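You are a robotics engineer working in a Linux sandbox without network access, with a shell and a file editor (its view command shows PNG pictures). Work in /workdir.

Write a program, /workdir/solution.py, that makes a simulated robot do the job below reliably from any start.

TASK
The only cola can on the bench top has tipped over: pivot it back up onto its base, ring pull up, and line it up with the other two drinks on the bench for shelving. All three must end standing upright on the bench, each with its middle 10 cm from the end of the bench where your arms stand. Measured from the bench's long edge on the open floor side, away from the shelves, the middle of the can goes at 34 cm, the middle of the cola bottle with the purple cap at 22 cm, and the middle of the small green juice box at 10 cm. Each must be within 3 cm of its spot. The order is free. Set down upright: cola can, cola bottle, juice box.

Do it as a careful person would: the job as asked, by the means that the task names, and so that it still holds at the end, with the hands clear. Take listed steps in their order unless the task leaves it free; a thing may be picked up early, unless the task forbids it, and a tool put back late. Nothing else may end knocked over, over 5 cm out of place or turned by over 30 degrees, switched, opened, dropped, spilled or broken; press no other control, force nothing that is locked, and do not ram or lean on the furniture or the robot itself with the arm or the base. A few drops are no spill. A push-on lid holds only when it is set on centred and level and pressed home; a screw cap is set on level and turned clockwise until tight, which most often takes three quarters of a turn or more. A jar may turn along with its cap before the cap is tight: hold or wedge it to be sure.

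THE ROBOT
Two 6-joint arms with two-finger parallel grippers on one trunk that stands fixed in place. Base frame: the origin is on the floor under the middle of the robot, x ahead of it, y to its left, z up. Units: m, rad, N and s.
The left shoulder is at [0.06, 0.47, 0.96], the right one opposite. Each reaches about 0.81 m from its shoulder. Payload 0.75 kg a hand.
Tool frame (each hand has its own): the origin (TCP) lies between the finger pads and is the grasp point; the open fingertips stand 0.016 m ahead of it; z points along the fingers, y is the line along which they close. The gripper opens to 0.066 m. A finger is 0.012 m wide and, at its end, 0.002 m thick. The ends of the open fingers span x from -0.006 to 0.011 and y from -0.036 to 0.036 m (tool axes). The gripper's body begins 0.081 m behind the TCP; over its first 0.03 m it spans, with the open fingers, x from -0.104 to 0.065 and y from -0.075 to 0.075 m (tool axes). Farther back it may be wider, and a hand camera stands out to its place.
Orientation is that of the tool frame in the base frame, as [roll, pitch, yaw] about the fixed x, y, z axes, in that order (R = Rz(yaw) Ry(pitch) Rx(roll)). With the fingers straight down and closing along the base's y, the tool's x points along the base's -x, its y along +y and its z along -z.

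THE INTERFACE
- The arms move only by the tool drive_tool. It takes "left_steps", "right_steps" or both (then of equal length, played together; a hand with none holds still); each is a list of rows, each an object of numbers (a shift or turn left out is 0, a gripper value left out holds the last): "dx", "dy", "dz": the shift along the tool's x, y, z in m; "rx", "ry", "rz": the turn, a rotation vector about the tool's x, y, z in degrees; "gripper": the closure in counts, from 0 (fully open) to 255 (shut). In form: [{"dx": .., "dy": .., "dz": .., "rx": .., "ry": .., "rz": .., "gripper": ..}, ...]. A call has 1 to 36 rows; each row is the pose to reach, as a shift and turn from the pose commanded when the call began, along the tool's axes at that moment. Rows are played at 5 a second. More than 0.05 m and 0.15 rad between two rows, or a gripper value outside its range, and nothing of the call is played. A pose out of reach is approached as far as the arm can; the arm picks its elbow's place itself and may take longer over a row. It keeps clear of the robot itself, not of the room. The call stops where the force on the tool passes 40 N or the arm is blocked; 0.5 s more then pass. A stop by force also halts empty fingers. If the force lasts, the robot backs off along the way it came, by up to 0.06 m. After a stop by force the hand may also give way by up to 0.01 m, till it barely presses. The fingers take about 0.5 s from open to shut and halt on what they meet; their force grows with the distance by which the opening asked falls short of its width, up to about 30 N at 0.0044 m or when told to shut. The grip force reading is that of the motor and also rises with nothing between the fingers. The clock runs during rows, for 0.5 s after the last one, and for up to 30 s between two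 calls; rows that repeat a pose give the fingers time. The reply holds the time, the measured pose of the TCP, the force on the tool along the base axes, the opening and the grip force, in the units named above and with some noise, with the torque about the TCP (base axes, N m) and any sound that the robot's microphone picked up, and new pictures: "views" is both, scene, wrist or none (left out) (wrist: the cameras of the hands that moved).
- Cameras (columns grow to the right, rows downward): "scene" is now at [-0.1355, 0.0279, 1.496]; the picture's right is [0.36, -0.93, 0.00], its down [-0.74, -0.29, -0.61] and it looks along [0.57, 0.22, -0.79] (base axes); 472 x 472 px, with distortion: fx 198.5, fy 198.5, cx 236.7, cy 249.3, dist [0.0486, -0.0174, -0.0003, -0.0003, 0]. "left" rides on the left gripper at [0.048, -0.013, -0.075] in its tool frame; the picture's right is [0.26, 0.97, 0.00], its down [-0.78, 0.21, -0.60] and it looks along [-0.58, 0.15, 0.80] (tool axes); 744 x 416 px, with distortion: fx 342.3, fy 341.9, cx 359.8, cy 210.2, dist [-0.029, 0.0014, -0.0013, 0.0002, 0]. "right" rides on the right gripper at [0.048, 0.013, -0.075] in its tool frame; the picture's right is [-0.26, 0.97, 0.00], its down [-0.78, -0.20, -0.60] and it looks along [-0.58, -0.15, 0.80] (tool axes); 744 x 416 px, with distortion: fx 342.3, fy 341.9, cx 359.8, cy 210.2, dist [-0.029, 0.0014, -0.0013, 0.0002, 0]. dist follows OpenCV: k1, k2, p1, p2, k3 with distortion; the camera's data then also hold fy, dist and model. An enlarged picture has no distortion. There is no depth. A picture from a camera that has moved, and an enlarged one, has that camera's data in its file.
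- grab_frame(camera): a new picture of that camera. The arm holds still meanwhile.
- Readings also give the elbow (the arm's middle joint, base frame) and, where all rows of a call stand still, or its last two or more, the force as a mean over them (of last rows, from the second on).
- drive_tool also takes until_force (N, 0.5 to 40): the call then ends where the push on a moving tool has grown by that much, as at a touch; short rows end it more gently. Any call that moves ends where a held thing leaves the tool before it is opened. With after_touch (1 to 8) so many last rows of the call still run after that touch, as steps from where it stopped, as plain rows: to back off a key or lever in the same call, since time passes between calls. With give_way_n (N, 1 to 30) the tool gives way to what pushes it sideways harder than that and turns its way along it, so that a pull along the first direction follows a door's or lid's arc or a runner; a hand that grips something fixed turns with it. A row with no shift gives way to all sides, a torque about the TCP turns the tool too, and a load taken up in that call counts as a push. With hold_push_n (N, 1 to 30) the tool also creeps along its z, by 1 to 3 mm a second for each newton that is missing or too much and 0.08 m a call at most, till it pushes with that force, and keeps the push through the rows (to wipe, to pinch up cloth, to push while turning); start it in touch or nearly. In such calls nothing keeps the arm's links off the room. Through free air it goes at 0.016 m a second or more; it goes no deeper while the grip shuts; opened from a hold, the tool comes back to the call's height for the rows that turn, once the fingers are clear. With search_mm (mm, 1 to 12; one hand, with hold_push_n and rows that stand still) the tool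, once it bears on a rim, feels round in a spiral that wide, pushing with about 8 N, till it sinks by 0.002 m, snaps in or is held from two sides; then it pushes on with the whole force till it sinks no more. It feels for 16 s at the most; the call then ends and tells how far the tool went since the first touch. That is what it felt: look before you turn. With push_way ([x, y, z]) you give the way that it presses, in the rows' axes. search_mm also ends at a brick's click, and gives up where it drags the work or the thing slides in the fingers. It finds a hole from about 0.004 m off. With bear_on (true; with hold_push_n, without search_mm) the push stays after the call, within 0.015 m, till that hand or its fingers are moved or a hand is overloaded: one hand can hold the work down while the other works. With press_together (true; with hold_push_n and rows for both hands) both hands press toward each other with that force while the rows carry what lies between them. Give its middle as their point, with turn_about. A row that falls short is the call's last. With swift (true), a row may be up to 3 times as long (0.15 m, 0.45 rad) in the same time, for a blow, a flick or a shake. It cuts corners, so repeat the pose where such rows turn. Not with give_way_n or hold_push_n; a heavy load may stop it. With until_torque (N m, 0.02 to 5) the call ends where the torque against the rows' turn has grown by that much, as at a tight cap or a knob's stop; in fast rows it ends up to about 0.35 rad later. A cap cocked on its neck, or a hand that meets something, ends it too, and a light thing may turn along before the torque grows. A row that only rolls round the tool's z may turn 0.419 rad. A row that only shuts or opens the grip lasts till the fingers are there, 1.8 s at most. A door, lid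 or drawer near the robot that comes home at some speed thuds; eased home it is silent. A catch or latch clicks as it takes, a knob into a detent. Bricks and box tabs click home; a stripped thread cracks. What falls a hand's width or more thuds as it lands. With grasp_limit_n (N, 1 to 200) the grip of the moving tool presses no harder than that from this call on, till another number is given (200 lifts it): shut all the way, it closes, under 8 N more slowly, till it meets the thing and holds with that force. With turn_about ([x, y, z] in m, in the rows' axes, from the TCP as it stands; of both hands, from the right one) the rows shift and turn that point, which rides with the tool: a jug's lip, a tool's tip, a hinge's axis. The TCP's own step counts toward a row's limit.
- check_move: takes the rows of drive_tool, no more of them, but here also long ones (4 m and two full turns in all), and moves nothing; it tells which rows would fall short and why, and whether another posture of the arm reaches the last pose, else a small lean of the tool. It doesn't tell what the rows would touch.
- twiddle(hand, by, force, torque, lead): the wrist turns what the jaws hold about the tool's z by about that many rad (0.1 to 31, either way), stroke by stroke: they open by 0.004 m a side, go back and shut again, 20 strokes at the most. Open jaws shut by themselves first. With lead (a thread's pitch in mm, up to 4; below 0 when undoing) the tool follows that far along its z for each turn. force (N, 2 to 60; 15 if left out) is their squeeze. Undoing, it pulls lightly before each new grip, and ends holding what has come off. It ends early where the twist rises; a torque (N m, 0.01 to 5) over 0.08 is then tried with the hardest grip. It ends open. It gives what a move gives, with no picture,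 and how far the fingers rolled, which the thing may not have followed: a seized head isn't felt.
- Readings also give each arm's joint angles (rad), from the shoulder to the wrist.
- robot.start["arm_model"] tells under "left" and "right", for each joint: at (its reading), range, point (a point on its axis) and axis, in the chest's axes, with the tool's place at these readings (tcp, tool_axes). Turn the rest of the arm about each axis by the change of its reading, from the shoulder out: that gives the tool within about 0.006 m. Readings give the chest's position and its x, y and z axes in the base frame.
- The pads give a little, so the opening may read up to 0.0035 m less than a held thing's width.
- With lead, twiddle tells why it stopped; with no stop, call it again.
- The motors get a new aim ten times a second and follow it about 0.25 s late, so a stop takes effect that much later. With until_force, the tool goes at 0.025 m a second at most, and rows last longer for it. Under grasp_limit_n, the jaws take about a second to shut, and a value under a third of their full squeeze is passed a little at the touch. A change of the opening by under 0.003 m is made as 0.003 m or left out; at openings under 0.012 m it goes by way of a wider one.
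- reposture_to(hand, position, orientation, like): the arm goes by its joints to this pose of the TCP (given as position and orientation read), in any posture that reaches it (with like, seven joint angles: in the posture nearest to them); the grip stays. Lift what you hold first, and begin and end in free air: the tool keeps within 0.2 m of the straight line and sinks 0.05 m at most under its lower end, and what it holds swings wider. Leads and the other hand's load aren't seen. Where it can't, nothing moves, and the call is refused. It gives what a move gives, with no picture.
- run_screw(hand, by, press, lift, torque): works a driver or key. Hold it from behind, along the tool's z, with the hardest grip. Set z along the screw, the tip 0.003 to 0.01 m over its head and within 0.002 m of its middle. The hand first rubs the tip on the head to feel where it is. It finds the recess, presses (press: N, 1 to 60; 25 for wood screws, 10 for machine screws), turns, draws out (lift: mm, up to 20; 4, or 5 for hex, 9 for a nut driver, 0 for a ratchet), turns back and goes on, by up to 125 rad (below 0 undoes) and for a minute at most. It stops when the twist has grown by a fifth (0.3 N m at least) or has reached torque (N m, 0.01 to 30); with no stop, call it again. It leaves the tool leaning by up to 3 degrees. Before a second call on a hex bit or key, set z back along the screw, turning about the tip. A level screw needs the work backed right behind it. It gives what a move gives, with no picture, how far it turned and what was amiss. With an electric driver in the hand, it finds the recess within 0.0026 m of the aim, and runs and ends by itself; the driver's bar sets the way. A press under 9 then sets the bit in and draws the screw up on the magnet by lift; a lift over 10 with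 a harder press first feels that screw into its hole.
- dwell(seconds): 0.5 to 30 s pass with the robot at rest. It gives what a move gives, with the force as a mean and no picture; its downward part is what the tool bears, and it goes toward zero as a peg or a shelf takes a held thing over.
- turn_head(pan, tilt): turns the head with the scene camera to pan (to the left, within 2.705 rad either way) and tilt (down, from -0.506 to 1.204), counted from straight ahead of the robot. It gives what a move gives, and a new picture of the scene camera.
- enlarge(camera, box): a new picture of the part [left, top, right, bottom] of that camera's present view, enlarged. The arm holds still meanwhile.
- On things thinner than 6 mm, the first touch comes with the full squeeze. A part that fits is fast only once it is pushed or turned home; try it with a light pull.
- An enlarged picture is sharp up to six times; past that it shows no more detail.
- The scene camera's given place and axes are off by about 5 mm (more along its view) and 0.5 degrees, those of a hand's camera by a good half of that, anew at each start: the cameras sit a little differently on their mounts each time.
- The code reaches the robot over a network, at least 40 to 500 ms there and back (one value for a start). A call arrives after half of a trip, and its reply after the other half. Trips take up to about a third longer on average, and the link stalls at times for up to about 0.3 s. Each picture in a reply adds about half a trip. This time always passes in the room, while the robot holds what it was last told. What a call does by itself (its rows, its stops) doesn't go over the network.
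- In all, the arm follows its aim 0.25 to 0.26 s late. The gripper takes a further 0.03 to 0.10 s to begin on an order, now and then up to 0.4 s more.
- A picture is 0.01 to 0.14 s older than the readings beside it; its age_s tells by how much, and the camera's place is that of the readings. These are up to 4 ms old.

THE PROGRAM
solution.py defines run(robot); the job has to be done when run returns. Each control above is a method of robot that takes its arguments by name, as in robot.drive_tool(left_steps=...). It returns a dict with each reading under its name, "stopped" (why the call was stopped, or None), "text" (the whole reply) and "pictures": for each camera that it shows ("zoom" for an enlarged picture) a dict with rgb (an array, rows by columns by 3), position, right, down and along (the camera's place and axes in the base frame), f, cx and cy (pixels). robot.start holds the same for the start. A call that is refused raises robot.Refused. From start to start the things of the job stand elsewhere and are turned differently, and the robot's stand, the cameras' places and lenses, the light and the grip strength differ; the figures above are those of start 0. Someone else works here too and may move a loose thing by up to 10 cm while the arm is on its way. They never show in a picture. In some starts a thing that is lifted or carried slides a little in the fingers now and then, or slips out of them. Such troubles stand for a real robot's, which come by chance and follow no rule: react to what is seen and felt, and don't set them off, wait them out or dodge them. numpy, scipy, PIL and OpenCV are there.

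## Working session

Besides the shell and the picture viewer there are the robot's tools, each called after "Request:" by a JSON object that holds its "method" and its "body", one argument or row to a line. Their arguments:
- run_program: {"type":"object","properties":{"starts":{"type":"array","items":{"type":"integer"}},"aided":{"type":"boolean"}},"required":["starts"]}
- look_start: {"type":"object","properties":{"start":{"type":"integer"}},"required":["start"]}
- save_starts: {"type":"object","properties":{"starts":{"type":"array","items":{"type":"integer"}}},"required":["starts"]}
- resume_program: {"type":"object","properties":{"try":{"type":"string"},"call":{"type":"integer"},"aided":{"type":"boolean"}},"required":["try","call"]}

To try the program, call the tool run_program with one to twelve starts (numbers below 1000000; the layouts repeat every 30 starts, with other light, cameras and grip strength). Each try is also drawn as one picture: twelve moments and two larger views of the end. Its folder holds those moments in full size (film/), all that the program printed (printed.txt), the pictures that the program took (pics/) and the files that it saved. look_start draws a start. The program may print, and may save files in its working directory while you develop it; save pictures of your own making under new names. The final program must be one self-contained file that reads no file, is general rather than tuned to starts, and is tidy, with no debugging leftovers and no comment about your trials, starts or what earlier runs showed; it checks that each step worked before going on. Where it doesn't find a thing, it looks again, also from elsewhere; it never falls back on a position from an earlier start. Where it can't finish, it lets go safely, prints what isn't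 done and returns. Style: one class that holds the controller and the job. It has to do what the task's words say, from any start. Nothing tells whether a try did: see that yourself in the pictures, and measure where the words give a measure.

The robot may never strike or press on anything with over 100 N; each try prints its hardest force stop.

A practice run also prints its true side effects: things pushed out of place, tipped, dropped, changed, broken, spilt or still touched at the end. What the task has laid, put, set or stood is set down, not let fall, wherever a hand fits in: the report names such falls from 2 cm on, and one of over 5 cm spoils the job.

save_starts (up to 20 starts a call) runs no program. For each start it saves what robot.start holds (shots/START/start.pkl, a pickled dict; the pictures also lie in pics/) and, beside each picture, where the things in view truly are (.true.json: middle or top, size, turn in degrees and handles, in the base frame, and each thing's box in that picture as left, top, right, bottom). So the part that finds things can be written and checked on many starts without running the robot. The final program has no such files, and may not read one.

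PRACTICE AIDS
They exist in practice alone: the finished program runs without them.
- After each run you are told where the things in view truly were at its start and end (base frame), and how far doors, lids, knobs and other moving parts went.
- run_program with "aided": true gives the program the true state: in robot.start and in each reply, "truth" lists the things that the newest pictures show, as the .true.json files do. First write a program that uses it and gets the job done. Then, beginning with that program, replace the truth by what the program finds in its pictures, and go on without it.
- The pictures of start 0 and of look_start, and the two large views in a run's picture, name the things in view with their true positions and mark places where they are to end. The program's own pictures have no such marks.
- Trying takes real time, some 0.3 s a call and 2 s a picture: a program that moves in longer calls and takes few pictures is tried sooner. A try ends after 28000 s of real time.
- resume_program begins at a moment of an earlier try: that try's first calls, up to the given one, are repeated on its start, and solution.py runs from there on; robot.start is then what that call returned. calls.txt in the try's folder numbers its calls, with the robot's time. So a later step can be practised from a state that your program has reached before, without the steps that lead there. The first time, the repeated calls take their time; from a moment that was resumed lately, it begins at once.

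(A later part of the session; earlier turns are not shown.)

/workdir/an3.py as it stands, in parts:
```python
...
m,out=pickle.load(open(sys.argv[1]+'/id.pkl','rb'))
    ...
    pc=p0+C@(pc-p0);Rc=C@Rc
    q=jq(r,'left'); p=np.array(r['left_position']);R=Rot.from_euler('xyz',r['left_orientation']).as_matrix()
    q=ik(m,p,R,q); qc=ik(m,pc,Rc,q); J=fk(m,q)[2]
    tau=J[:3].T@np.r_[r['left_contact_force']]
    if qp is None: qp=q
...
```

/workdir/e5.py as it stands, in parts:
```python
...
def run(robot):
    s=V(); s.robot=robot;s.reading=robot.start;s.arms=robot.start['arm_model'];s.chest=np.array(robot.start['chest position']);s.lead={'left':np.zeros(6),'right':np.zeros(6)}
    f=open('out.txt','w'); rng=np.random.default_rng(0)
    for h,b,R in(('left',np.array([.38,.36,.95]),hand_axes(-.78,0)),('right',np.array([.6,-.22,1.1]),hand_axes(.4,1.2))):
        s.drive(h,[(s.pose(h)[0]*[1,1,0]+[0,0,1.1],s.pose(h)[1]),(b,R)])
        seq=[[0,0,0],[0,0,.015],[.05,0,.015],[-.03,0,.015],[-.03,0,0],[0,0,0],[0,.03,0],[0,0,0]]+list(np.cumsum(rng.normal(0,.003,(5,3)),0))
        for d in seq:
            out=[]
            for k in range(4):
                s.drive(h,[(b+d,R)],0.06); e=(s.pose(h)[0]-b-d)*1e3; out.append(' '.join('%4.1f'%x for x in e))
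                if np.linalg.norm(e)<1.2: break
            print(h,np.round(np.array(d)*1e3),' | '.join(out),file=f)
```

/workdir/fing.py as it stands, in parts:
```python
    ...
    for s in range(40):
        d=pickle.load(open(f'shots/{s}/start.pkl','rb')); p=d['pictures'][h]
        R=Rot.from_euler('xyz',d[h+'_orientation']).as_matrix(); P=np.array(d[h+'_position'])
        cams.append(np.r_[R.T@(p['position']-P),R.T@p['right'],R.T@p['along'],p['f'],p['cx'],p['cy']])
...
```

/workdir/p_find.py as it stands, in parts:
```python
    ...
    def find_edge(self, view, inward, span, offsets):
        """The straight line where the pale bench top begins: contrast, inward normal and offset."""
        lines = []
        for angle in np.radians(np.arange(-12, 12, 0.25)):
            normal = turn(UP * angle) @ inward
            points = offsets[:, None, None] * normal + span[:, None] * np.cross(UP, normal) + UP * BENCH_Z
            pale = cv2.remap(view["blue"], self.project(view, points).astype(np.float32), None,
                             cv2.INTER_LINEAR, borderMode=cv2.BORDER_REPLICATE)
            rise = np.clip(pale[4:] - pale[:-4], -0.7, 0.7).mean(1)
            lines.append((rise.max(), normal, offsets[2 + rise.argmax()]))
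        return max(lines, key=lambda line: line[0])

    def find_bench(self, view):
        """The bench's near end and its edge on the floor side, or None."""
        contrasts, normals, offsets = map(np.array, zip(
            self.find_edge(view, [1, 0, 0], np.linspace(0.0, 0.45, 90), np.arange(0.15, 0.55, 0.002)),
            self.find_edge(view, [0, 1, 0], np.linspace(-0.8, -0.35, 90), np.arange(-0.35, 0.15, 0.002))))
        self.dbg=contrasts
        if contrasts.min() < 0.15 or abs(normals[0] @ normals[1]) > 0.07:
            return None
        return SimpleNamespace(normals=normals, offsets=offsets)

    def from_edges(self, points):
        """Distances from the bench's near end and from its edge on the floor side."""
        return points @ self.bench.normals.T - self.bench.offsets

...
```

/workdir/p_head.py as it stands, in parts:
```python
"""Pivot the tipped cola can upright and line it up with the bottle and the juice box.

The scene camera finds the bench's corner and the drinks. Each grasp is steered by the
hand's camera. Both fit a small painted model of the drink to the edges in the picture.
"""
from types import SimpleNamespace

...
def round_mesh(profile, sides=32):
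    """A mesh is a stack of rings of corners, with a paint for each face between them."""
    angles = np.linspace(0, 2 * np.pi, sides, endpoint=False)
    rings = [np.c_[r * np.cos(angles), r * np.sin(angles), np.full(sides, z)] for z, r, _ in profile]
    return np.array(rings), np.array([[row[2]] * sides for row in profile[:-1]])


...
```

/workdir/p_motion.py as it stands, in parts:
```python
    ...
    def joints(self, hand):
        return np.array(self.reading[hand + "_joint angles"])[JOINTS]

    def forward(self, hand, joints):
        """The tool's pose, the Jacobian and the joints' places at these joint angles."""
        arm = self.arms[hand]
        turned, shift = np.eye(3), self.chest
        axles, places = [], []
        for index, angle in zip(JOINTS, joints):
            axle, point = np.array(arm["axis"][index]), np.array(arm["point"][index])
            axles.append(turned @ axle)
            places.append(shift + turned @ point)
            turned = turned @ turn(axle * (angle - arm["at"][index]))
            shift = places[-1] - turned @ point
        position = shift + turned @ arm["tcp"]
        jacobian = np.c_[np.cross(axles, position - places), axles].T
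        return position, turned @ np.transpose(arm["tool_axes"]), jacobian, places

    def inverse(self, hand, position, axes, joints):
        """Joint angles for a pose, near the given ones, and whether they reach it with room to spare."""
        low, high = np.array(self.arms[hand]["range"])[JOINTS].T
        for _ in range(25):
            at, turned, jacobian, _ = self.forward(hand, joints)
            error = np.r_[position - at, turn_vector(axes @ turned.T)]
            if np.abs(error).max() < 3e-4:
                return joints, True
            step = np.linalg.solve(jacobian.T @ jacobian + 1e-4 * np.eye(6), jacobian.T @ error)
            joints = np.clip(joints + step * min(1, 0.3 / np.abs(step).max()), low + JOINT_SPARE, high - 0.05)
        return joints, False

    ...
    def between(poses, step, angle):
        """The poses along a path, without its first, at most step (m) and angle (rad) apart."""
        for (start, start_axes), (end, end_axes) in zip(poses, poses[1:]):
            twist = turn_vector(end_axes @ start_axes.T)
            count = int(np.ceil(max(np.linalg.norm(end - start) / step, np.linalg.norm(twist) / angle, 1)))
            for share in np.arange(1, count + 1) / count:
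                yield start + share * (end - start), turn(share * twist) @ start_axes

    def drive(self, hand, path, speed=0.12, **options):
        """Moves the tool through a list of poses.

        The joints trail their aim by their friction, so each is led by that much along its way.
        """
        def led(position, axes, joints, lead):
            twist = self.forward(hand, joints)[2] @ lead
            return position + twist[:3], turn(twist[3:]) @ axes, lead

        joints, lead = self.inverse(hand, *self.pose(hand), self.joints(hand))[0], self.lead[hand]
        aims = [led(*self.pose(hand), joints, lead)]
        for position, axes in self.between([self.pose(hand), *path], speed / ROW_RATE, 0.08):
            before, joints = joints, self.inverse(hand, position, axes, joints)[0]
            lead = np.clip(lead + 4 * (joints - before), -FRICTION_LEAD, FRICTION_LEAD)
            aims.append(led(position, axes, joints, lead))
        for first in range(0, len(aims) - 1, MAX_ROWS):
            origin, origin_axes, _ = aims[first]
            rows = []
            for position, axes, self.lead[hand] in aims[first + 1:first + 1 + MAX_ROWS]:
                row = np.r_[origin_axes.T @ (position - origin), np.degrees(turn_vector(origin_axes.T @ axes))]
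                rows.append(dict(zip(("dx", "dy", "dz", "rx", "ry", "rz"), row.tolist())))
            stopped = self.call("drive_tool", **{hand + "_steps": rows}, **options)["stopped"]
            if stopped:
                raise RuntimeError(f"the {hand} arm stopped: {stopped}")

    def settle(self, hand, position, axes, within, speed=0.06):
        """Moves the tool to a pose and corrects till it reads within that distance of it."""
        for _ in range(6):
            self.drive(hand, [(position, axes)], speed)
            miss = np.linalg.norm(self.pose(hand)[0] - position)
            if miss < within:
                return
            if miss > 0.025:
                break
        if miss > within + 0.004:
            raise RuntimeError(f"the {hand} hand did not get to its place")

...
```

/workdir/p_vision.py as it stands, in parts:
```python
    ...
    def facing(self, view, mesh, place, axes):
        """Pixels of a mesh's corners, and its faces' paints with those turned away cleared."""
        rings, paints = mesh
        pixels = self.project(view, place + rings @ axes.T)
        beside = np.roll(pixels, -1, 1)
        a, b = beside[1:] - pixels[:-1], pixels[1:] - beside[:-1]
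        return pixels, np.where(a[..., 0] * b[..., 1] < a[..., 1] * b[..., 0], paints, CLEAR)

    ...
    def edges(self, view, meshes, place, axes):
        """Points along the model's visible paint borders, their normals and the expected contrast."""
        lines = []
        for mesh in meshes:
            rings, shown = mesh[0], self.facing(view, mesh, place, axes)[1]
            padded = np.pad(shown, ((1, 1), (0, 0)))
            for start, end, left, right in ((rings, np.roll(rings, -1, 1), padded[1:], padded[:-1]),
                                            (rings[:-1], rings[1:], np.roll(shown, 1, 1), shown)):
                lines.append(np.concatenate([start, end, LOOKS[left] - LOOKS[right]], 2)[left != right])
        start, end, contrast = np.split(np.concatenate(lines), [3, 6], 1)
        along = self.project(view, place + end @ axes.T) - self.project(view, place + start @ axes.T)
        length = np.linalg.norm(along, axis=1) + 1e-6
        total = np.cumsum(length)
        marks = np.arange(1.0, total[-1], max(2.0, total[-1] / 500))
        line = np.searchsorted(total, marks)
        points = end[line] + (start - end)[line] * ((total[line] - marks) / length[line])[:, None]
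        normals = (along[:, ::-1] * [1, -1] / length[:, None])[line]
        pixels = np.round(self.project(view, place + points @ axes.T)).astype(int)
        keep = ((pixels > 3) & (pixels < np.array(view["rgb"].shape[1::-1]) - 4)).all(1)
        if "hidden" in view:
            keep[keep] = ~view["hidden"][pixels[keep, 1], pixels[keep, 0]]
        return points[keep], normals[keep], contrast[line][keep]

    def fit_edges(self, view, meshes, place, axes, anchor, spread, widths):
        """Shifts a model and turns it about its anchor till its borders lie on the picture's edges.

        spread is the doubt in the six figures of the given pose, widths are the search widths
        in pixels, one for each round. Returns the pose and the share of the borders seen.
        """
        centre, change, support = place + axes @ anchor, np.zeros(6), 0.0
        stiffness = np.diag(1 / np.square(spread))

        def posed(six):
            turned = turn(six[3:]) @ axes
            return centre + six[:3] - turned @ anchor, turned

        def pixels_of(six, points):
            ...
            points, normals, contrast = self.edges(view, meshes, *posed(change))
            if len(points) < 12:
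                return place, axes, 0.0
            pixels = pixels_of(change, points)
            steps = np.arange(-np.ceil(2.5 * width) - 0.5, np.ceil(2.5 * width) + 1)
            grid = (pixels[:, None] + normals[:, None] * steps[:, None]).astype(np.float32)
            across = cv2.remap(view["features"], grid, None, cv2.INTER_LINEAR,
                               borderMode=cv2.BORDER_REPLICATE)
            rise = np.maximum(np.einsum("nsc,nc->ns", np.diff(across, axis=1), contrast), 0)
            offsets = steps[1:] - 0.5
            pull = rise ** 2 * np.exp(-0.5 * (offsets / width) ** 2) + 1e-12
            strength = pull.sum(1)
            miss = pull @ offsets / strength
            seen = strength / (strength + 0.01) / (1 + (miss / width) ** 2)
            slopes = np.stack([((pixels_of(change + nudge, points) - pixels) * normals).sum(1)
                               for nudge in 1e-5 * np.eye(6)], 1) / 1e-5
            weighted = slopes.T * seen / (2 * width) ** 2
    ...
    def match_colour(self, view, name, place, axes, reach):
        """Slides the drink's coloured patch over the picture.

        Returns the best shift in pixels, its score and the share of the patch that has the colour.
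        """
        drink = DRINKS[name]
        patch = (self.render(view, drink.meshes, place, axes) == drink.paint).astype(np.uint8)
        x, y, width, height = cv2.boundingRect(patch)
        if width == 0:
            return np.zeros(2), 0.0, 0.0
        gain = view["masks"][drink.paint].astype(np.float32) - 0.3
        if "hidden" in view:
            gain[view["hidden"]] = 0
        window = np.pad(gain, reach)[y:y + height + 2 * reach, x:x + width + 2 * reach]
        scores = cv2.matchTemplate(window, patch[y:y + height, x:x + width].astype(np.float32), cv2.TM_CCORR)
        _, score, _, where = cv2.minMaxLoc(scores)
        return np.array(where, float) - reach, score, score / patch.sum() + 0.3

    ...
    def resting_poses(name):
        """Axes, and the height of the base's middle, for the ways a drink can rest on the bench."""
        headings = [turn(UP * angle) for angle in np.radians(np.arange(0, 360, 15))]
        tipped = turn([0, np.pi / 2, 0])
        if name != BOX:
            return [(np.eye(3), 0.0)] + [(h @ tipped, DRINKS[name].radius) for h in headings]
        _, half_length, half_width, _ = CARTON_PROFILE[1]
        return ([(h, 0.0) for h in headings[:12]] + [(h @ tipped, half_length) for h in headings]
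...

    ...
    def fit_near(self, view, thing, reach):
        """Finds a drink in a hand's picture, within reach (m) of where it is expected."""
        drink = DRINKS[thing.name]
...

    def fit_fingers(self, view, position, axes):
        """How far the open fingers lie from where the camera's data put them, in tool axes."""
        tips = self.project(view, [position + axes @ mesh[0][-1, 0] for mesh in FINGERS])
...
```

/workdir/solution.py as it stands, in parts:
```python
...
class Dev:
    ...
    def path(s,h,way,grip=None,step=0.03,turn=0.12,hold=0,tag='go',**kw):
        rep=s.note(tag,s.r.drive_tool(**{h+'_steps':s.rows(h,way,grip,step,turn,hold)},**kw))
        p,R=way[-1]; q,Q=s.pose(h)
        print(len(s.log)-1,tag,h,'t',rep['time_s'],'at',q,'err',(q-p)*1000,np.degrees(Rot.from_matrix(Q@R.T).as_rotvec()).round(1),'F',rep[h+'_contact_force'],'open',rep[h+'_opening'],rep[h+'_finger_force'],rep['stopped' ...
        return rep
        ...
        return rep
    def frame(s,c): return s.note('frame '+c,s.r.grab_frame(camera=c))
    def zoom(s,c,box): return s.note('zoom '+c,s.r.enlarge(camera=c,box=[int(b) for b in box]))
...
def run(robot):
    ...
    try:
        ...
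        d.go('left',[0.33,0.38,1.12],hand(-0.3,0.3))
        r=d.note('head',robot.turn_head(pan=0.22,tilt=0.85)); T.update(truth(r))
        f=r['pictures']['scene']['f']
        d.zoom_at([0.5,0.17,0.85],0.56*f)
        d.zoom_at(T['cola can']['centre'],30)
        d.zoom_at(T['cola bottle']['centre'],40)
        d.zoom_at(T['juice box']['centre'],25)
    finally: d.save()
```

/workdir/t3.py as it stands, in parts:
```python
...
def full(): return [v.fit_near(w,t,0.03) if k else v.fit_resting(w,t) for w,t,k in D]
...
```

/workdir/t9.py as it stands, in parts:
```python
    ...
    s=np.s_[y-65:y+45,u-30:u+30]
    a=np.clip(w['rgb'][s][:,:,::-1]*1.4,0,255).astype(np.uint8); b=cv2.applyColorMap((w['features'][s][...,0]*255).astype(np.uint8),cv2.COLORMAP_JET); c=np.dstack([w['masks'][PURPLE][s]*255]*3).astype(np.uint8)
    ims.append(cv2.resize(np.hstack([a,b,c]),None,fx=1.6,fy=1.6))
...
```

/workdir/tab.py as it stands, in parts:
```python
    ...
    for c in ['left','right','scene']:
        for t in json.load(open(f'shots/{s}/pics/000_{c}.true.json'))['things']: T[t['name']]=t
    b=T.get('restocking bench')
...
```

View /workdir/v/a.png

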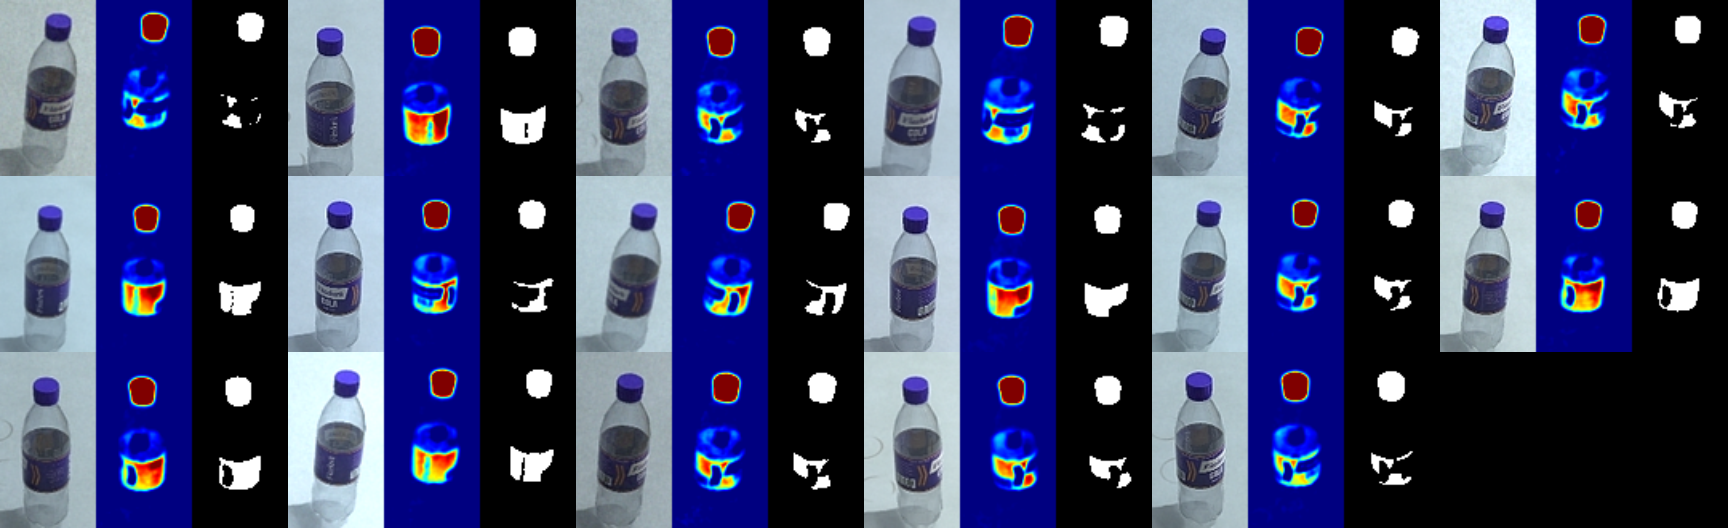

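```bash
cd /workdir && mkdir -p old && mv e?.py t[1-6].py an3.py fing.py ov*.py seg.py c.txt old/ && cat > main.py <<'EOF'
"""Pivot the tipped cola can upright and line it up with the bottle and the juice box.

The scene camera finds the bench's corner and the drinks. Each grasp is steered by the
hand's camera. Both fit a small painted model of the drink to the edges in the picture.
After every step the arms stand back and the bench is surveyed again, till nothing is left to do.
"""
from itertools import product
from types import SimpleNamespace

import cv2
import numpy as np
from scipy.spatial.transform import Rotation

CAN, BOTTLE, BOX = "cola can", "cola bottle", "juice box"
UP = np.array([0.0, 0.0, 1.0])

# The spots as distances from the bench's near end and from its edge on the floor side.
SPOTS = {CAN: (0.10, 0.34), BOX: (0.10, 0.10), BOTTLE: (0.10, 0.22)}
SPOT_TOLERANCE = 0.015
MAX_STEPS = 24

BENCH_Z = 0.80
BENCH_WIDTH = 0.72
WORK_DEPTH = 0.60
WORK_MIDDLE = np.array([0.50, 0.17, 0.85])
WORK_RADIUS = 0.51
HEAD_POSES = [(0.22, 0.85), (-0.05, 0.70), (0.50, 1.00)]

# The arms: the readings of their six joints, and by how much (rad) each trails its aim.
JOINTS = [0, 1, 3, 4, 5, 6]
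FRICTION_LEAD = np.array([0.003, 0.012, 0.008, 0.003, 0.004, 0.003])
LEAST_ELBOW_BEND, LEAST_WRIST_BEND = 0.5, 0.2
ROW_RATE, MAX_ROWS = 5, 36
PARKING = {"left": (0.33, 0.38, -0.3), "right": (0.33, -0.25, 0.6)}
TRAVEL_Z = 1.12
TRAVEL_LEAN = 0.6
LIFT = 0.014
AMPLE_ROOM, LEAST_ROOM = 0.035, 0.012

# Paints, how each one shows in the feature pictures (purple, orange, green, dark)
# and how much it counts when a drink is sought by its colour.
CLEAR, PURPLE, LABEL, ORANGE, GREEN, PALE, BLACK = range(7)
LOOKS = np.array([[0, 0, 0, 0], [1, 0, 0, 1], [0.6, 0, 0, 1], [0, 1, 0, 0.4],
                  [0, 0, 1, 1], [0, 0, 0, 0.3], [0, 0, 0, 1.5]])
TINT = np.array([0, 1, 0.4, 0, 1, 0, 0], np.float32)

# Round shapes as rows of height, radius and the paint from there to the next row.
CAN_PROFILE = [(0, 0, PALE), (0, 0.025, PALE), (0.009, 0.0316, PURPLE), (0.0127, 0.033, ORANGE),
               (0.0158, 0.033, PURPLE), (0.0962, 0.033, PURPLE), (0.102, 0.0312, ORANGE),
               (0.1046, 0.0302, PURPLE), (0.1105, 0.027, PALE), (0.115, 0.0272, PALE),
               (0.115, 0, PALE)]
BOTTLE_PROFILE = [(0, 0.025, CLEAR), (0.015, 0.033, CLEAR), (0.085, 0.0315, LABEL),
                  (0.140, 0.0315, CLEAR), (0.2087, 0.0146, PURPLE), (0.214, 0.0155, PURPLE),
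                  (0.229, 0.0155, PURPLE), (0.229, 0, PURPLE)]
SPOUT_PROFILE = [(0.110, 0.0133, GREEN), (0.121, 0.0128, GREEN), (0.121, 0, GREEN)]
# The carton as rows of height, half length, half width and the paint of its narrow sides.
CARTON_PROFILE = [(0, 0, 0, GREEN), (0, 0.0226, 0.015, PALE), (0.098, 0.0226, 0.015, GREEN),
                  (0.1065, 0.023, 0.017, GREEN), (0.1065, 0, 0, GREEN)]
# An open finger as rows of z, least x, greatest x and thickness (tool axes).
FINGER_PROFILE = [(-0.05, -0.015, 0.0205, 0.033), (0.015, -0.001, 0.0087, 0.0015)]
HALF_OPENING = 0.033
# The room that an open hand needs, as rows of z, least x, greatest x and half width.
HAND_PROFILE = [(0.016, -0.006, 0.011, 0.036), (-0.017, -0.01, 0.016, 0.052), (-0.05, -0.02, 0.025, 0.068),
                (-0.06, -0.03, 0.065, 0.07), (-0.081, -0.104, 0.065, 0.075), (-0.111, -0.104, 0.065, 0.075),
                (-0.15, -0.05, 0.05, 0.05), (-0.20, -0.05, 0.05, 0.05)]

# How each drink is taken, lying or upright: where its grip point goes in the tool frame,
# the hand's leans, the stations of the approach (back, up), the slack of the last one
# along the tool's axes, the squeeze and the openings that tell of a good hold.
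GRIPS = {
    (CAN, False): SimpleNamespace(pad=(-0.0005, 0, 0.010), leans=(0.0,), force=18,
                                  stations=[(0.03, 0.09), (0.012, 0.03), (0.012, 0), (0, 0)],
                                  slack=(0.002, 0.003, 0.003), widths=(0.0535, 0.062)),
    (CAN, True): SimpleNamespace(pad=(0.0035, 0, 0.011), leans=(0.3, 0.0, 0.6), force=18,
                                 stations=[(0.06, 0.06), (0.035, 0.02), (0.005, 0.016), (0, 0)],
                                 slack=(0.004, 0.004, 0.003), widths=(0.0535, 0.063)),
    (BOTTLE, True): SimpleNamespace(pad=(0.0035, 0, 0.003), leans=(1.0, 1.2, 0.8, 1.4), force=18,
                                    stations=[(0.10, 0.03), (0.045, 0.004), (0, 0)],
                                    slack=(0.004, 0.003, 0.005), widths=(0.025, 0.035)),
    (BOX, True): SimpleNamespace(pad=(0.003, 0, 0.004), leans=(0.75, 0.5, 1.0), force=10,
                                 stations=[(0.10, 0.06), (0.06, 0.012), (0, 0)],
                                 slack=(0.005, 0.003, 0.005), widths=(0.024, 0.052)),
}


def turn(vector):
    return cv2.Rodrigues(np.asarray(vector, float))[0]


def turn_vector(matrix):
    return Rotation.from_matrix(matrix).as_rotvec()


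def unit(vector):
    return vector / max(np.linalg.norm(vector), 1e-9)


def level(vector):
    return vector * (1 - UP)


def bearing(vector):
    return np.arctan2(vector[1], vector[0])


def hand_axes(heading, lean):
    """Fingers down, then swung up by lean toward the heading."""
    return turn(UP * heading) @ turn([0, -lean, 0]) @ np.diag([-1.0, 1.0, -1.0])


def round_mesh(profile, sides=32):
    """A mesh is a stack of rings of corners, with a paint for each face between them."""
    angles = np.linspace(0, 2 * np.pi, sides, endpoint=False)
    rings = [np.c_[r * np.cos(angles), r * np.sin(angles), np.full(sides, z)] for z, r, _ in profile]
    return np.array(rings), np.array([[row[2]] * sides for row in profile[:-1]])


def rectangle(x0, x1, y0, y1, z):
    return [(x1, y0, z), (x1, y1, z), (x0, y1, z), (x0, y0, z)]


def carton_mesh():
    rings = [rectangle(-a, a, -b, b, z) for z, a, b, _ in CARTON_PROFILE]
    return np.array(rings), np.array([[row[3], GREEN] * 2 for row in CARTON_PROFILE[:-1]])


def finger_mesh(side):
    rings = [rectangle(x0, x1, *sorted((side * HALF_OPENING, side * (HALF_OPENING + thick))), z)
             for z, x0, x1, thick in FINGER_PROFILE]
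    rings.append([np.mean(rings[-1], axis=0)] * 4)
    return np.array(rings), np.full((len(rings) - 1, 4), BLACK)


FINGERS = [finger_mesh(-1), finger_mesh(1)]
HAND_POINTS = np.array([(x, y, z) for z, x0, x1, half in HAND_PROFILE
                        for x in np.linspace(x0, x1, 2 + int((x1 - x0) / 0.03))
                        for y in np.linspace(-half, half, 2 + int(half / 0.015))])
# A drink's hull is a set of cylinders round its axis: from a height, to a height, radius.
DRINKS = {
    CAN: SimpleNamespace(meshes=[round_mesh(CAN_PROFILE)], paint=PURPLE, height=0.115, radius=0.033,
                         grip_height=0.111, hull=[(0, 0.115, 0.033)]),
    BOTTLE: SimpleNamespace(meshes=[round_mesh(BOTTLE_PROFILE)], paint=PURPLE, height=0.229, radius=0.033,
                            grip_height=0.218, hull=[(0, 0.185, 0.033), (0.185, 0.229, 0.02)]),
    BOX: SimpleNamespace(meshes=[carton_mesh(), round_mesh(SPOUT_PROFILE)], paint=GREEN, height=0.121,
                         radius=0.029, grip_height=0.080, hull=[(0, 0.121, 0.029)]),
}


class DrinkRow:
    """The controller and the job. A step that goes wrong raises RuntimeError and is planned anew."""

    def __init__(self, robot):
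        self.robot = robot
        self.reading = robot.start
        self.arms = robot.start["arm_model"]
        self.chest = np.array(robot.start["chest position"])
        self.lead = {hand: np.zeros(6) for hand in PARKING}
        self.mounts = {hand: (np.zeros(3), 0.0) for hand in PARKING}
        self.scene = None
        self.bench = None
        self.things = {}
        self.failures = dict.fromkeys(SPOTS, 0)

    # ---------------------------------------------------------------- pictures

    @staticmethod
    def project(view, points):
        offset = np.asarray(points) - view["position"]
        depth = np.maximum(offset @ view["along"], 1e-3)
        x, y = offset @ view["right"] / depth, offset @ view["down"] / depth
        k1, k2, p1, p2, k3 = view.get("dist", np.zeros(5))
        r2 = np.minimum(x * x + y * y, 3.0)
        gain = 1 + r2 * (k1 + r2 * (k2 + r2 * k3))
        u = x * gain + 2 * p1 * x * y + p2 * (r2 + 2 * x * x)
        v = y * gain + p1 * (r2 + 2 * y * y) + 2 * p2 * x * y
        return np.stack([view["cx"] + view["f"] * u, view["cy"] + view.get("fy", view["f"]) * v], -1)

    @staticmethod
    def at_height(view, pixel, height):
        """Where the line of sight through a pixel comes down to a height (for lenses of low distortion)."""
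        ray = (view["along"] + view["right"] * (pixel[0] - view["cx"]) / view["f"]
               + view["down"] * (pixel[1] - view["cy"]) / view.get("fy", view["f"]))
        return view["position"] + ray * (height - view["position"][2]) / min(ray[2], -1e-3)

    @staticmethod
    def develop(picture):
        """Adds white-balanced feature pictures and soft masks of the drinks' colours."""
        image = cv2.GaussianBlur(picture["rgb"].astype(np.float32), (0, 0), 0.9)
        some = image[::4, ::4].reshape(-1, 3)
        low, high = some.min(1), some.max(1)
        neutral = some[(low > 0.7 * high) & (low >= np.percentile(low, 60))]
        grey = np.maximum(np.median(neutral if len(neutral) else some, axis=0), 1)
        red, green, blue = np.moveaxis(image / grey, 2, 0)
        light = (red + green + blue) / 3 + 0.15
        features = np.dstack([
            np.clip(2.2 * (blue - green - 0.5 * np.abs(red - green - 0.25 * (blue - green))) / light, 0, 1),
            np.clip(2.2 * (red - blue) / light, 0, 1),
            np.clip(4.0 * (green - np.maximum(red, blue)) / light, 0, 1),
            -np.sqrt(np.minimum(red, green))]).astype(np.float32)
        masks = np.clip((features - 0.15) / 0.3, 0, 1)
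        return dict(picture, features=features, blue=blue, hidden=np.zeros(blue.shape, bool),
                    masks={PURPLE: masks[..., 0], GREEN: masks[..., 2]})

    def zoom(self, point, radius):
        """An enlarged picture of the scene camera round a point."""
        half = radius * self.scene["f"] / ((point - self.scene["position"]) @ self.scene["along"])
        middle = np.clip(self.project(self.scene, point), half, np.array(self.scene["rgb"].shape[1::-1]) - half)
        box = np.r_[middle - half, middle + half].astype(int).tolist()
        return self.develop(self.call("enlarge", camera="scene", box=box)["pictures"]["zoom"])

    def hand_view(self, hand):
        """A picture of an open hand's camera, with the camera's place corrected by the fingers in it."""
        view = self.develop(self.call("grab_frame", camera=hand)["pictures"][hand])
        position, axes = self.pose(hand)
        self.mounts[hand] = max(self.mounts[hand], self.fit_fingers(view, position, axes), key=lambda fit: fit[1])
        view["position"] = view["position"] - axes @ self.mounts[hand][0]
        view["hidden"] = self.outline(view, FINGERS, position, axes)
        return view

    def facing(self, view, mesh, place, axes):
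        """Pixels of a mesh's corners, and its faces' paints with those turned away cleared."""
        rings, paints = mesh
        pixels = self.project(view, place + rings @ axes.T)
        beside = np.roll(pixels, -1, 1)
        a, b = beside[1:] - pixels[:-1], pixels[1:] - beside[:-1]
        return pixels, np.where(a[..., 0] * b[..., 1] < a[..., 1] * b[..., 0], paints, CLEAR)

    def render(self, view, meshes, place, axes):
        canvas = np.zeros(view["blue"].shape, np.uint8)
        for mesh in meshes:
            pixels, shown = self.facing(view, mesh, place, axes)
            pixels = np.round(np.clip(pixels, -5e3, 5e3) * 16).astype(np.int32)
            beside = np.roll(pixels, -1, 1)
            quads = np.stack([pixels[:-1], beside[:-1], beside[1:], pixels[1:]], 2)
            for quad, paint in zip(quads[shown != CLEAR], shown[shown != CLEAR]):
                cv2.fillConvexPoly(canvas, quad, int(paint), shift=4)
        return canvas

    def outline(self, view, meshes, place, axes):
        return cv2.dilate(self.render(view, meshes, place, axes), np.ones((7, 7))) > 0

    def edges(self, view, meshes, place, axes):
        """Points along the model's visible paint borders, their normals and the expected contrast."""
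        lines = []
        for mesh in meshes:
            rings, shown = mesh[0], self.facing(view, mesh, place, axes)[1]
            padded = np.pad(shown, ((1, 1), (0, 0)))
            for start, end, left, right in ((rings, np.roll(rings, -1, 1), padded[1:], padded[:-1]),
                                            (rings[:-1], rings[1:], np.roll(shown, 1, 1), shown)):
                lines.append(np.concatenate([start, end, LOOKS[left] - LOOKS[right]], 2)[left != right])
        start, end, contrast = np.split(np.concatenate(lines), [3, 6], 1)
        along = self.project(view, place + end @ axes.T) - self.project(view, place + start @ axes.T)
        length = np.linalg.norm(along, axis=1) + 1e-6
        total = np.cumsum(length)
        marks = np.arange(1.0, length.sum() - 1, max(2.0, length.sum() / 500))
        line = np.searchsorted(total, marks)
        points = end[line] + (start - end)[line] * ((total[line] - marks) / length[line])[:, None]
        normals = (along[:, ::-1] * [1, -1] / length[:, None])[line]
        pixels = np.round(self.project(view, place + points @ axes.T)).astype(int)
        keep = ((pixels > 3) & (pixels < np.array(view["blue"].shape[::-1]) - 4)).all(1)
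        keep[keep] = ~view["hidden"][pixels[keep, 1], pixels[keep, 0]]
        return points[keep], normals[keep], contrast[line][keep]

    def fit_edges(self, view, meshes, place, axes, anchor, spread, widths):
        """Shifts a model and turns it about its anchor till its borders lie on the picture's edges.

        spread is the doubt in the six figures of the given pose, widths are the search widths
        in pixels, one for each round. Returns the pose and the share of the borders seen.
        """
        centre, change, support = place + axes @ anchor, np.zeros(6), 0.0
        stiffness = np.diag(1 / np.square(spread))

        def posed(six):
            turned = turn(six[3:]) @ axes
            return centre + six[:3] - turned @ anchor, turned

        def pixels_of(six, points):
            origin, turned = posed(six)
            return self.project(view, origin + points @ turned.T)

        for width in widths:
            points, normals, contrast = self.edges(view, meshes, *posed(change))
            if len(points) < 12:
                return place, axes, 0.0
            pixels = pixels_of(change, points)
            steps = np.arange(-np.ceil(2.5 * width) - 0.5, np.ceil(2.5 * width) + 1)
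            grid = (pixels[:, None] + normals[:, None] * steps[:, None]).astype(np.float32)
            across = cv2.remap(view["features"], grid, None, cv2.INTER_LINEAR,
                               borderMode=cv2.BORDER_REPLICATE)
            rise = np.maximum(np.einsum("nsc,nc->ns", np.diff(across, axis=1), contrast), 0)
            offsets = steps[1:] - 0.5
            pull = rise ** 2 * np.exp(-0.5 * (offsets / width) ** 2) + 1e-12
            strength = pull.sum(1)
            miss = pull @ offsets / strength
            seen = strength / (strength + 0.01) / (1 + (miss / width) ** 2)
            slopes = np.stack([((pixels_of(change + nudge, points) - pixels) * normals).sum(1)
                               for nudge in 1e-5 * np.eye(6)], 1) / 1e-5
            weighted = slopes.T * seen / (2 * width) ** 2
            change += np.linalg.solve(weighted @ slopes + stiffness, weighted @ miss - stiffness @ change)
            support = np.average(seen, weights=np.square(contrast).sum(1))
        return *posed(change), support

    def match_colour(self, view, name, place, axes, reach):
        """Slides the drink's coloured patch over the picture.

        Returns the best shift in pixels, its score and the share of the patch that has the colour.
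        """
        drink = DRINKS[name]
        canvas = self.render(view, drink.meshes, place, axes)
        x, y, width, height = cv2.boundingRect(canvas)
        patch = TINT[canvas[y:y + height, x:x + width]]
        if not patch.any():
            return np.zeros(2), 0.0, 0.0
        gain = (view["masks"][drink.paint] - np.float32(0.3)) * ~view["hidden"]
        window = np.pad(gain, reach)[y:y + height + 2 * reach, x:x + width + 2 * reach]
        _, score, _, where = cv2.minMaxLoc(cv2.matchTemplate(window, patch, cv2.TM_CCORR))
        return np.array(where, float) - reach, score, score / patch.sum() + 0.3

    # ---------------------------------------------------------------- finding things

    @staticmethod
    def resting_poses(name):
        """Axes, and the height of the base's middle, for the ways a drink can rest on the bench."""
        headings = [turn(UP * angle) for angle in np.radians(np.arange(0, 360, 15))]
        tipped = turn([0, np.pi / 2, 0])
        if name != BOX:
            return [(np.eye(3), 0.0)] + [(h @ tipped, DRINKS[name].radius) for h in headings]
        _, half_length, half_width, _ = CARTON_PROFILE[1]
        return ([(h, 0.0) for h in headings[:12]] + [(h @ tipped, half_length) for h in headings]
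                + [(h @ tipped @ turn(UP * np.pi / 2), half_width) for h in headings])

    @staticmethod
    def thing(name, place, axes, **more):
        drink = DRINKS[name]
        return SimpleNamespace(name=name, place=place, axes=axes, upright=bool(axes[2, 2] > 0.7),
                               middle=place + axes[:, 2] * drink.height / 2,
                               grip=place + axes[:, 2] * drink.grip_height, **more)

    def fit_resting(self, view, name, pixel, tries):
        """The resting pose of a drink that best explains the coloured patch round a pixel."""
        drink = DRINKS[name]
        anchor = UP * drink.height / 2
        guesses = []
        for axes, height in self.resting_poses(name):
            middle = self.at_height(view, pixel, BENCH_Z + height + (axes @ anchor)[2])
            scale = view["f"] / np.linalg.norm(middle - view["position"])
            shift, score, _ = self.match_colour(view, name, middle - axes @ anchor, axes, int(anchor[2] * scale))
            place = self.at_height(view, pixel + shift, middle[2]) - axes @ anchor
            guesses.append(self.thing(name, place, axes, score=score, scale=scale))
        guesses.sort(key=lambda guess: -guess.score)
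        fits = []
        for guess in guesses[:tries] + [guess for guess in guesses[tries:] if guess.upright][:tries]:
            widths = np.maximum(guess.scale * np.geomspace(0.005, 0.0008, 12), 1.2)
            place, axes, support = self.fit_edges(view, drink.meshes, guess.place, guess.axes, anchor,
                                                  [0.02, 0.02, 0.006, 1e-4, 1e-4, 0.3], widths)
            _, score, cover = self.match_colour(view, name, place, axes, 0)
            middle = self.at_height(view, self.project(view, place + axes @ anchor), guess.middle[2])
            fits.append(self.thing(name, middle - axes @ anchor, axes, cover=cover, support=support))
        return max(fits, key=self.merit)

    @staticmethod
    def merit(fit):
        return fit.support * np.sqrt(max(fit.cover, 0))

    def sightings(self, view, name):
        """The places on the bench where a wide picture may show a drink, the likeliest first."""
        mask = (view["masks"][DRINKS[name].paint] > 0.8) & ~view["hidden"]
        mask = cv2.morphologyEx(mask.astype(np.uint8), cv2.MORPH_CLOSE, np.ones((5, 5)))
        _, _, stats, centres = cv2.connectedComponentsWithStats(mask)
        blobs = [blob for blob in 1 + np.argsort(-stats[1:, 4]) if stats[blob, 4] > 40][:5]
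        fits = [self.fit_resting(view, name, centres[blob], 3) for blob in blobs]
        return sorted((fit for fit in fits if fit.cover > 0.35 and self.bench_margin(fit.middle) > -0.03),
                      key=self.merit, reverse=True)

    def without(self, view, things):
        for thing in things:
            view["hidden"] |= self.outline(view, DRINKS[thing.name].meshes, thing.place, thing.axes)
        return view

    def find_drink(self, overview, name):
        """Checks the sightings of a drink in enlarged pictures. Returns the first that holds, or None."""
        for rough in self.sightings(self.without(overview, self.things.values()), name)[:3]:
            view = self.without(self.zoom(rough.middle, 0.06 + DRINKS[name].height / 2), self.things.values())
            fit = self.fit_resting(view, name, self.project(view, rough.middle), 8)
            self.note('find', name, rough=rough, fit=fit, view=view)  #D
            if self.merit(fit) > 0.42:
                return fit
        return None

    def fit_near(self, view, thing, reach):
        """Finds a drink in a hand's picture, within reach (m) of where it is expected."""
        drink = DRINKS[thing.name]
        depth = max((thing.grip - view["position"]) @ view["along"], 0.05)
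        shift, _, _ = self.match_colour(view, thing.name, thing.place, thing.axes, int(reach * view["f"] / depth))
        moved = (view["right"] * shift[0] + view["down"] * shift[1]) * depth / view["f"]
        widths = np.maximum(view["f"] / depth * np.geomspace(0.004, 0.0004, 16), 1.5)
        fits = [self.fit_edges(view, drink.meshes, thing.place + offset, thing.axes, UP * drink.grip_height,
                               [0.01, 0.01, 0.01, 0.05, 0.05, 0.12], widths)
                for offset in (moved, 0 * moved, moved + 0.008 * view["along"], moved - 0.008 * view["along"])]
        place, axes, support = max(fits, key=lambda fit: fit[2])
        _, _, cover = self.match_colour(view, thing.name, place, axes, 0)
        return self.thing(thing.name, place, axes, cover=cover, support=support)

    def fit_fingers(self, view, position, axes):
        """How far the open fingers lie from where the camera's data put them, in tool axes."""
        tips = self.project(view, [position + axes @ mesh[0][-1, 0] for mesh in FINGERS])
        hidden = np.ones(view["blue"].shape, np.uint8)
        for u, v in tips:
            cv2.circle(hidden, (int(u), int(v)), int(0.22 * view["f"]), 0, -1)
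        fits = [self.fit_edges(dict(view, hidden=hidden > 0), FINGERS, position + axes[:, 0] * offset, axes,
                               np.zeros(3), [0.01] * 3 + [1e-4] * 3, np.geomspace(14, 1.5, 12))
                for offset in (-0.005, 0.0, 0.005)]
        place, _, support = max(fits, key=lambda fit: fit[2])
        return axes.T @ (place - position), support

    def find_edge(self, view, inward, span, offsets):
        """The straight line where the pale bench top begins: contrast, inward normal and offset."""
        lines = []
        for angle in np.radians(np.arange(-12, 12, 0.25)):
            normal = turn(UP * angle) @ inward
            points = offsets[:, None, None] * normal + span[:, None] * np.cross(UP, normal) + UP * BENCH_Z
            pale = cv2.remap(view["blue"], self.project(view, points).astype(np.float32), None,
                             cv2.INTER_LINEAR, borderMode=cv2.BORDER_REPLICATE)
            rise = (pale[2:] - pale[:-2]).mean(1)
            lines.append((rise.max(), normal, offsets[1 + rise.argmax()]))
        return max(lines, key=lambda line: line[0])

    def find_bench(self, view):
        """The bench's near end and its edge on the floor side, or None."""
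        contrasts, normals, offsets = map(np.array, zip(
            self.find_edge(view, [1, 0, 0], np.linspace(0.0, 0.45, 90), np.arange(0.15, 0.55, 0.002)),
            self.find_edge(view, [0, 1, 0], np.linspace(-0.8, -0.35, 90), np.arange(-0.35, 0.15, 0.002))))
        self.note('bench', contrasts, normals[:, :2].ravel(), offsets * 1e3)  #D
        if contrasts.min() < 0.1 or abs(normals[0] @ normals[1]) > 0.07:
            return None
        return SimpleNamespace(normals=normals, offsets=offsets)

    def from_edges(self, points):
        """Distances from the bench's near end and from its edge on the floor side."""
        return points @ self.bench.normals.T - self.bench.offsets

    def on_bench(self, distances):
        return np.r_[np.linalg.solve(self.bench.normals[:, :2], self.bench.offsets + distances), BENCH_Z]

    def bench_margin(self, point):
        ahead, across = self.from_edges(point)
        return min(ahead, across, WORK_DEPTH - ahead, BENCH_WIDTH - across)

    def survey(self):
        """Finds the bench and the drinks anew: with the head turned several ways, then from the hands."""
        self.things = {}
        for pan, tilt in HEAD_POSES:
            self.scene = self.call("turn_head", pan=pan, tilt=tilt)["pictures"]["scene"]
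            overview = self.zoom(WORK_MIDDLE, WORK_RADIUS)
            self.bench = self.find_bench(overview) or self.bench
            for name in self.unseen():
                if self.bench and (thing := self.find_drink(overview, name)):
                    self.things[name] = thing
            if not self.unseen():
                return
        for hand in PARKING if self.bench else ():
            view = self.without(self.hand_view(hand), self.things.values())
            for name in self.unseen():
                for thing in self.sightings(view, name)[:1]:
                    if self.merit(thing) > 0.42:
                        self.things[name] = thing

    def unseen(self):
        return [name for name in (BOX, BOTTLE, CAN) if name not in self.things]

    def check_unmoved(self, names):
        """Raises where the scene camera shows bare bench in place of one of these drinks."""
        view = self.zoom(WORK_MIDDLE, WORK_RADIUS)
        for name in names:
            thing = self.things[name]
            view["hidden"] = (view["blue"] < 0.3) & (view["masks"][DRINKS[name].paint] < 0.5)
            cover = self.match_colour(view, name, thing.place, thing.axes, 0)[2]
            shift, _, best = self.match_colour(view, name, thing.place, thing.axes, int(0.04 * view["f"]))
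            self.note('unmoved', name, cover, shift, best)  #D
            if cover < 0.15 or (best > cover + 0.2 and np.linalg.norm(shift) > 0.015 * view["f"]):
                raise RuntimeError(f"the {name} is no longer where it was")

    # ---------------------------------------------------------------- the arms

    def call(self, control, **arguments):
        try:
            reply = getattr(self.robot, control)(**arguments)
        except self.robot.Refused as refusal:
            raise RuntimeError(f"{control} was refused: {refusal}") from refusal
        if "left_position" in reply:
            self.reading = reply
        return reply

    def pose(self, hand):
        return (np.array(self.reading[hand + "_position"]),
                Rotation.from_euler("xyz", self.reading[hand + "_orientation"]).as_matrix())

    def joints(self, hand):
        return np.array(self.reading[hand + "_joint angles"])[JOINTS]

    def forward(self, hand, joints):
        """The tool's pose and the Jacobian at these joint angles."""
        arm = self.arms[hand]
        turned, shift = np.eye(3), self.chest
        axles, places = [], []
        for index, angle in zip(JOINTS, joints):
            axle, point = np.array(arm["axis"][index]), np.array(arm["point"][index])
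            axles.append(turned @ axle)
            places.append(shift + turned @ point)
            turned = turned @ turn(axle * (angle - arm["at"][index]))
            shift = places[-1] - turned @ point
        position = shift + turned @ arm["tcp"]
        return position, turned @ np.transpose(arm["tool_axes"]), np.c_[np.cross(axles, position - places), axles].T

    def inverse(self, hand, position, axes, joints):
        """Joint angles for a pose, near the given ones, and whether they reach it with room to spare."""
        low, high = np.array(self.arms[hand]["range"])[JOINTS].T
        for _ in range(12):
            at, turned, jacobian = self.forward(hand, joints)
            error = np.r_[position - at, turn_vector(axes @ turned.T)]
            if np.abs(error).max() < 2e-4:
                return joints, joints[2] > LEAST_ELBOW_BEND and joints[4] > LEAST_WRIST_BEND
            step = np.linalg.solve(jacobian.T @ jacobian + 1e-4 * np.eye(6), jacobian.T @ error)
            joints = np.clip(joints + step * min(1, 0.3 / np.abs(step).max()), low + 0.05, high - 0.05)
        return joints, False

    @staticmethod
    def between(poses, step, angle):
        """The poses along a path, without its first, at most step (m) and angle (rad) apart."""
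        for (start, start_axes), (end, end_axes) in zip(poses, poses[1:]):
            twist = turn_vector(end_axes @ start_axes.T)
            count = int(np.ceil(max(np.linalg.norm(end - start) / step, np.linalg.norm(twist) / angle, 1)))
            for share in np.arange(1, count + 1) / count:
                yield start + share * (end - start), turn(share * twist) @ start_axes

    def drive(self, hand, path, speed):
        """Moves the tool through a list of poses.

        The joints trail their aim by their friction, so each is led by that much along its way.
        """
        def led(position, axes, joints, lead):
            twist = self.forward(hand, joints)[2] @ lead
            return position + twist[:3], turn(twist[3:]) @ axes, lead

        joints, lead = self.inverse(hand, *self.pose(hand), self.joints(hand))[0], self.lead[hand]
        aims = [led(*self.pose(hand), joints, lead)]
        for position, axes in self.between([self.pose(hand), *path], speed / ROW_RATE, 0.08):
            before, joints = joints, self.inverse(hand, position, axes, joints)[0]
            lead = np.clip(lead + 3 * (joints - before), -FRICTION_LEAD, FRICTION_LEAD)
            aims.append(led(position, axes, joints, lead))
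        for first in range(0, len(aims) - 1, MAX_ROWS):
            origin, origin_axes, _ = aims[first]
            rows = []
            for position, axes, lead in aims[first + 1:first + 1 + MAX_ROWS]:
                row = np.r_[origin_axes.T @ (position - origin), np.degrees(turn_vector(origin_axes.T @ axes))]
                rows.append(dict(zip(("dx", "dy", "dz", "rx", "ry", "rz"), row.tolist())))
            stopped = self.call("drive_tool", **{hand + "_steps": rows})["stopped"]
            self.lead[hand] = lead
            if stopped:
                raise RuntimeError(f"the {hand} arm stopped: {stopped}")
        miss = self.pose(hand)[0] - path[-1][0]
        self.note('drive', hand, self.pose(hand)[0] * 1e3, 'miss', miss * 1e3, np.degrees(turn_vector(self.pose(hand)[1] @ path[-1][1].T)), 'F', self.reading[hand + '_contact_force'], self.reading[hand + '_opening'] * 1e3)  #D
        if np.linalg.norm(miss) > 0.035:
            raise RuntimeError(f"the {hand} hand did not get to its place")
        return miss

    def settle(self, hand, position, axes, slack):
        """Moves the tool to a pose and corrects till it is within the slack along the tool's axes."""
        for _ in range(5):
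            if (np.abs(self.drive(hand, [(position, axes)], 0.06) @ axes) < slack).all():
                return

    def grip(self, hand, closure, force):
        self.call("drive_tool", **{hand + "_steps": [{"gripper": closure}] * 2}, grasp_limit_n=force)
        self.note('grip', hand, closure, self.pose(hand)[0] * 1e3, self.reading[hand + '_opening'] * 1e3, self.reading[hand + '_finger_force'], self.reading['stopped'], peek=True)  #D
        return self.reading[hand + "_opening"]

    # ---------------------------------------------------------------- planning

    @staticmethod
    def parked(hand):
        x, y, heading = PARKING[hand]
        return np.array([x, y, TRAVEL_Z]), hand_axes(heading, 0.3)

    def outward(self, hand, point):
        return unit(level(point - self.chest - self.arms[hand]["point"][0]))

    def hover(self, hand, position, axes):
        """The pose above all drinks over a place. The hand leans outward there, which lengthens its reach."""
        more = max(TRAVEL_LEAN - np.arccos(np.clip(-axes[2, 2], -1, 1)), 0)
        return level(position) + UP * TRAVEL_Z, turn(more * np.cross(self.outward(hand, position), UP)) @ axes

    def way_out(self, hand, position, axes):
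        return [(position + UP * np.clip(TRAVEL_Z - position[2], 0, 0.06), axes),
                self.hover(hand, position, axes), self.parked(hand)]

    @staticmethod
    def station(thing, axes, back, up):
        """The tool's pose that far behind and above the one where it grips a thing."""
        ahead = unit(np.cross(axes[:, 1], UP))
        return thing.grip - axes @ GRIPS[thing.name, thing.upright].pad - back * ahead + up * UP, axes

    def rolling_up(self, thing):
        """The poses of a lying drink as it rolls up over the rim of its base."""
        corners = DRINKS[thing.name].meshes[0][0].reshape(-1, 3)
        steps = 18
        rise = turn(unit(np.cross(thing.axes[:, 2], UP)) * np.pi / 2 / steps)
        poses = [thing]
        for _ in range(steps):
            points = thing.place + corners @ thing.axes.T
            rim = points[np.argmin((points @ rise.T)[:, 2])]
            thing = self.thing(thing.name, rim + rise @ (thing.place - rim), rise @ thing.axes)
            poses.append(thing)
        return poses

    def routes(self, thing, goal):
        """Courses of a drink from where it stands to a goal: straight, and bent to either side."""
        shift = level(goal - thing.place)
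        side = np.cross(UP, unit(shift))
        for bend in (0, 0.04, -0.04, 0.09, -0.09, 0.14, -0.14):
            places = [thing.place + offset for offset in (0 * UP, bend * side, bend * side + shift, shift)]
            if bend == 0 or min(map(self.bench_margin, places[1:3])) > 0.05:
                yield abs(bend), [self.thing(thing.name, place, thing.axes) for place in places]

    def room(self, points, but):
        """The least distance of some points from the shelves and from all drinks but one."""
        least = BENCH_WIDTH + AMPLE_ROOM - self.from_edges(points)[:, 1].max()
        for thing in self.things.values():
            if thing.name != but:
                x, y, z = ((points - thing.place) @ thing.axes).T
                for low, high, radius in DRINKS[thing.name].hull:
                    beside, beyond = np.hypot(x, y) - radius, np.maximum(low - z, z - high)
                    least = min(least, np.hypot(np.maximum(beside, 0), np.maximum(beyond, 0)).min())
        return least

    def room_along(self, points, path, but):
        poses = [path[0], *self.between(path, 0.02, 0.2)]
        return self.room(np.concatenate([place + points @ axes.T for place, axes in poses]), but)

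    def reaches(self, hand, path):
        joints = self.joints(hand)
        for position, axes in self.between([self.pose(hand), *path], 0.06, 0.25):
            joints, reached = self.inverse(hand, position, axes, joints)
            if not reached:
                return False
        return True

    def holds(self, course):
        """The ways to take a drink for a course: how awkward each is, the hand and its axes."""
        thing = course[0]
        leans = GRIPS[thing.name, thing.upright].leans
        for hand in PARKING:
            easiest = bearing(self.outward(hand, (thing.grip + course[-1].grip) / 2))
            if not thing.upright:
                headings = [bearing(-thing.axes[:, 2])]
            elif thing.name == BOX:
                headings = bearing(thing.axes[:, 0]) + np.arange(4) * np.pi / 2
            else:
                headings = easiest + np.arange(-3, 4) * 0.35
            stretch = np.linalg.norm(thing.grip - self.chest - self.arms[hand]["point"][0])
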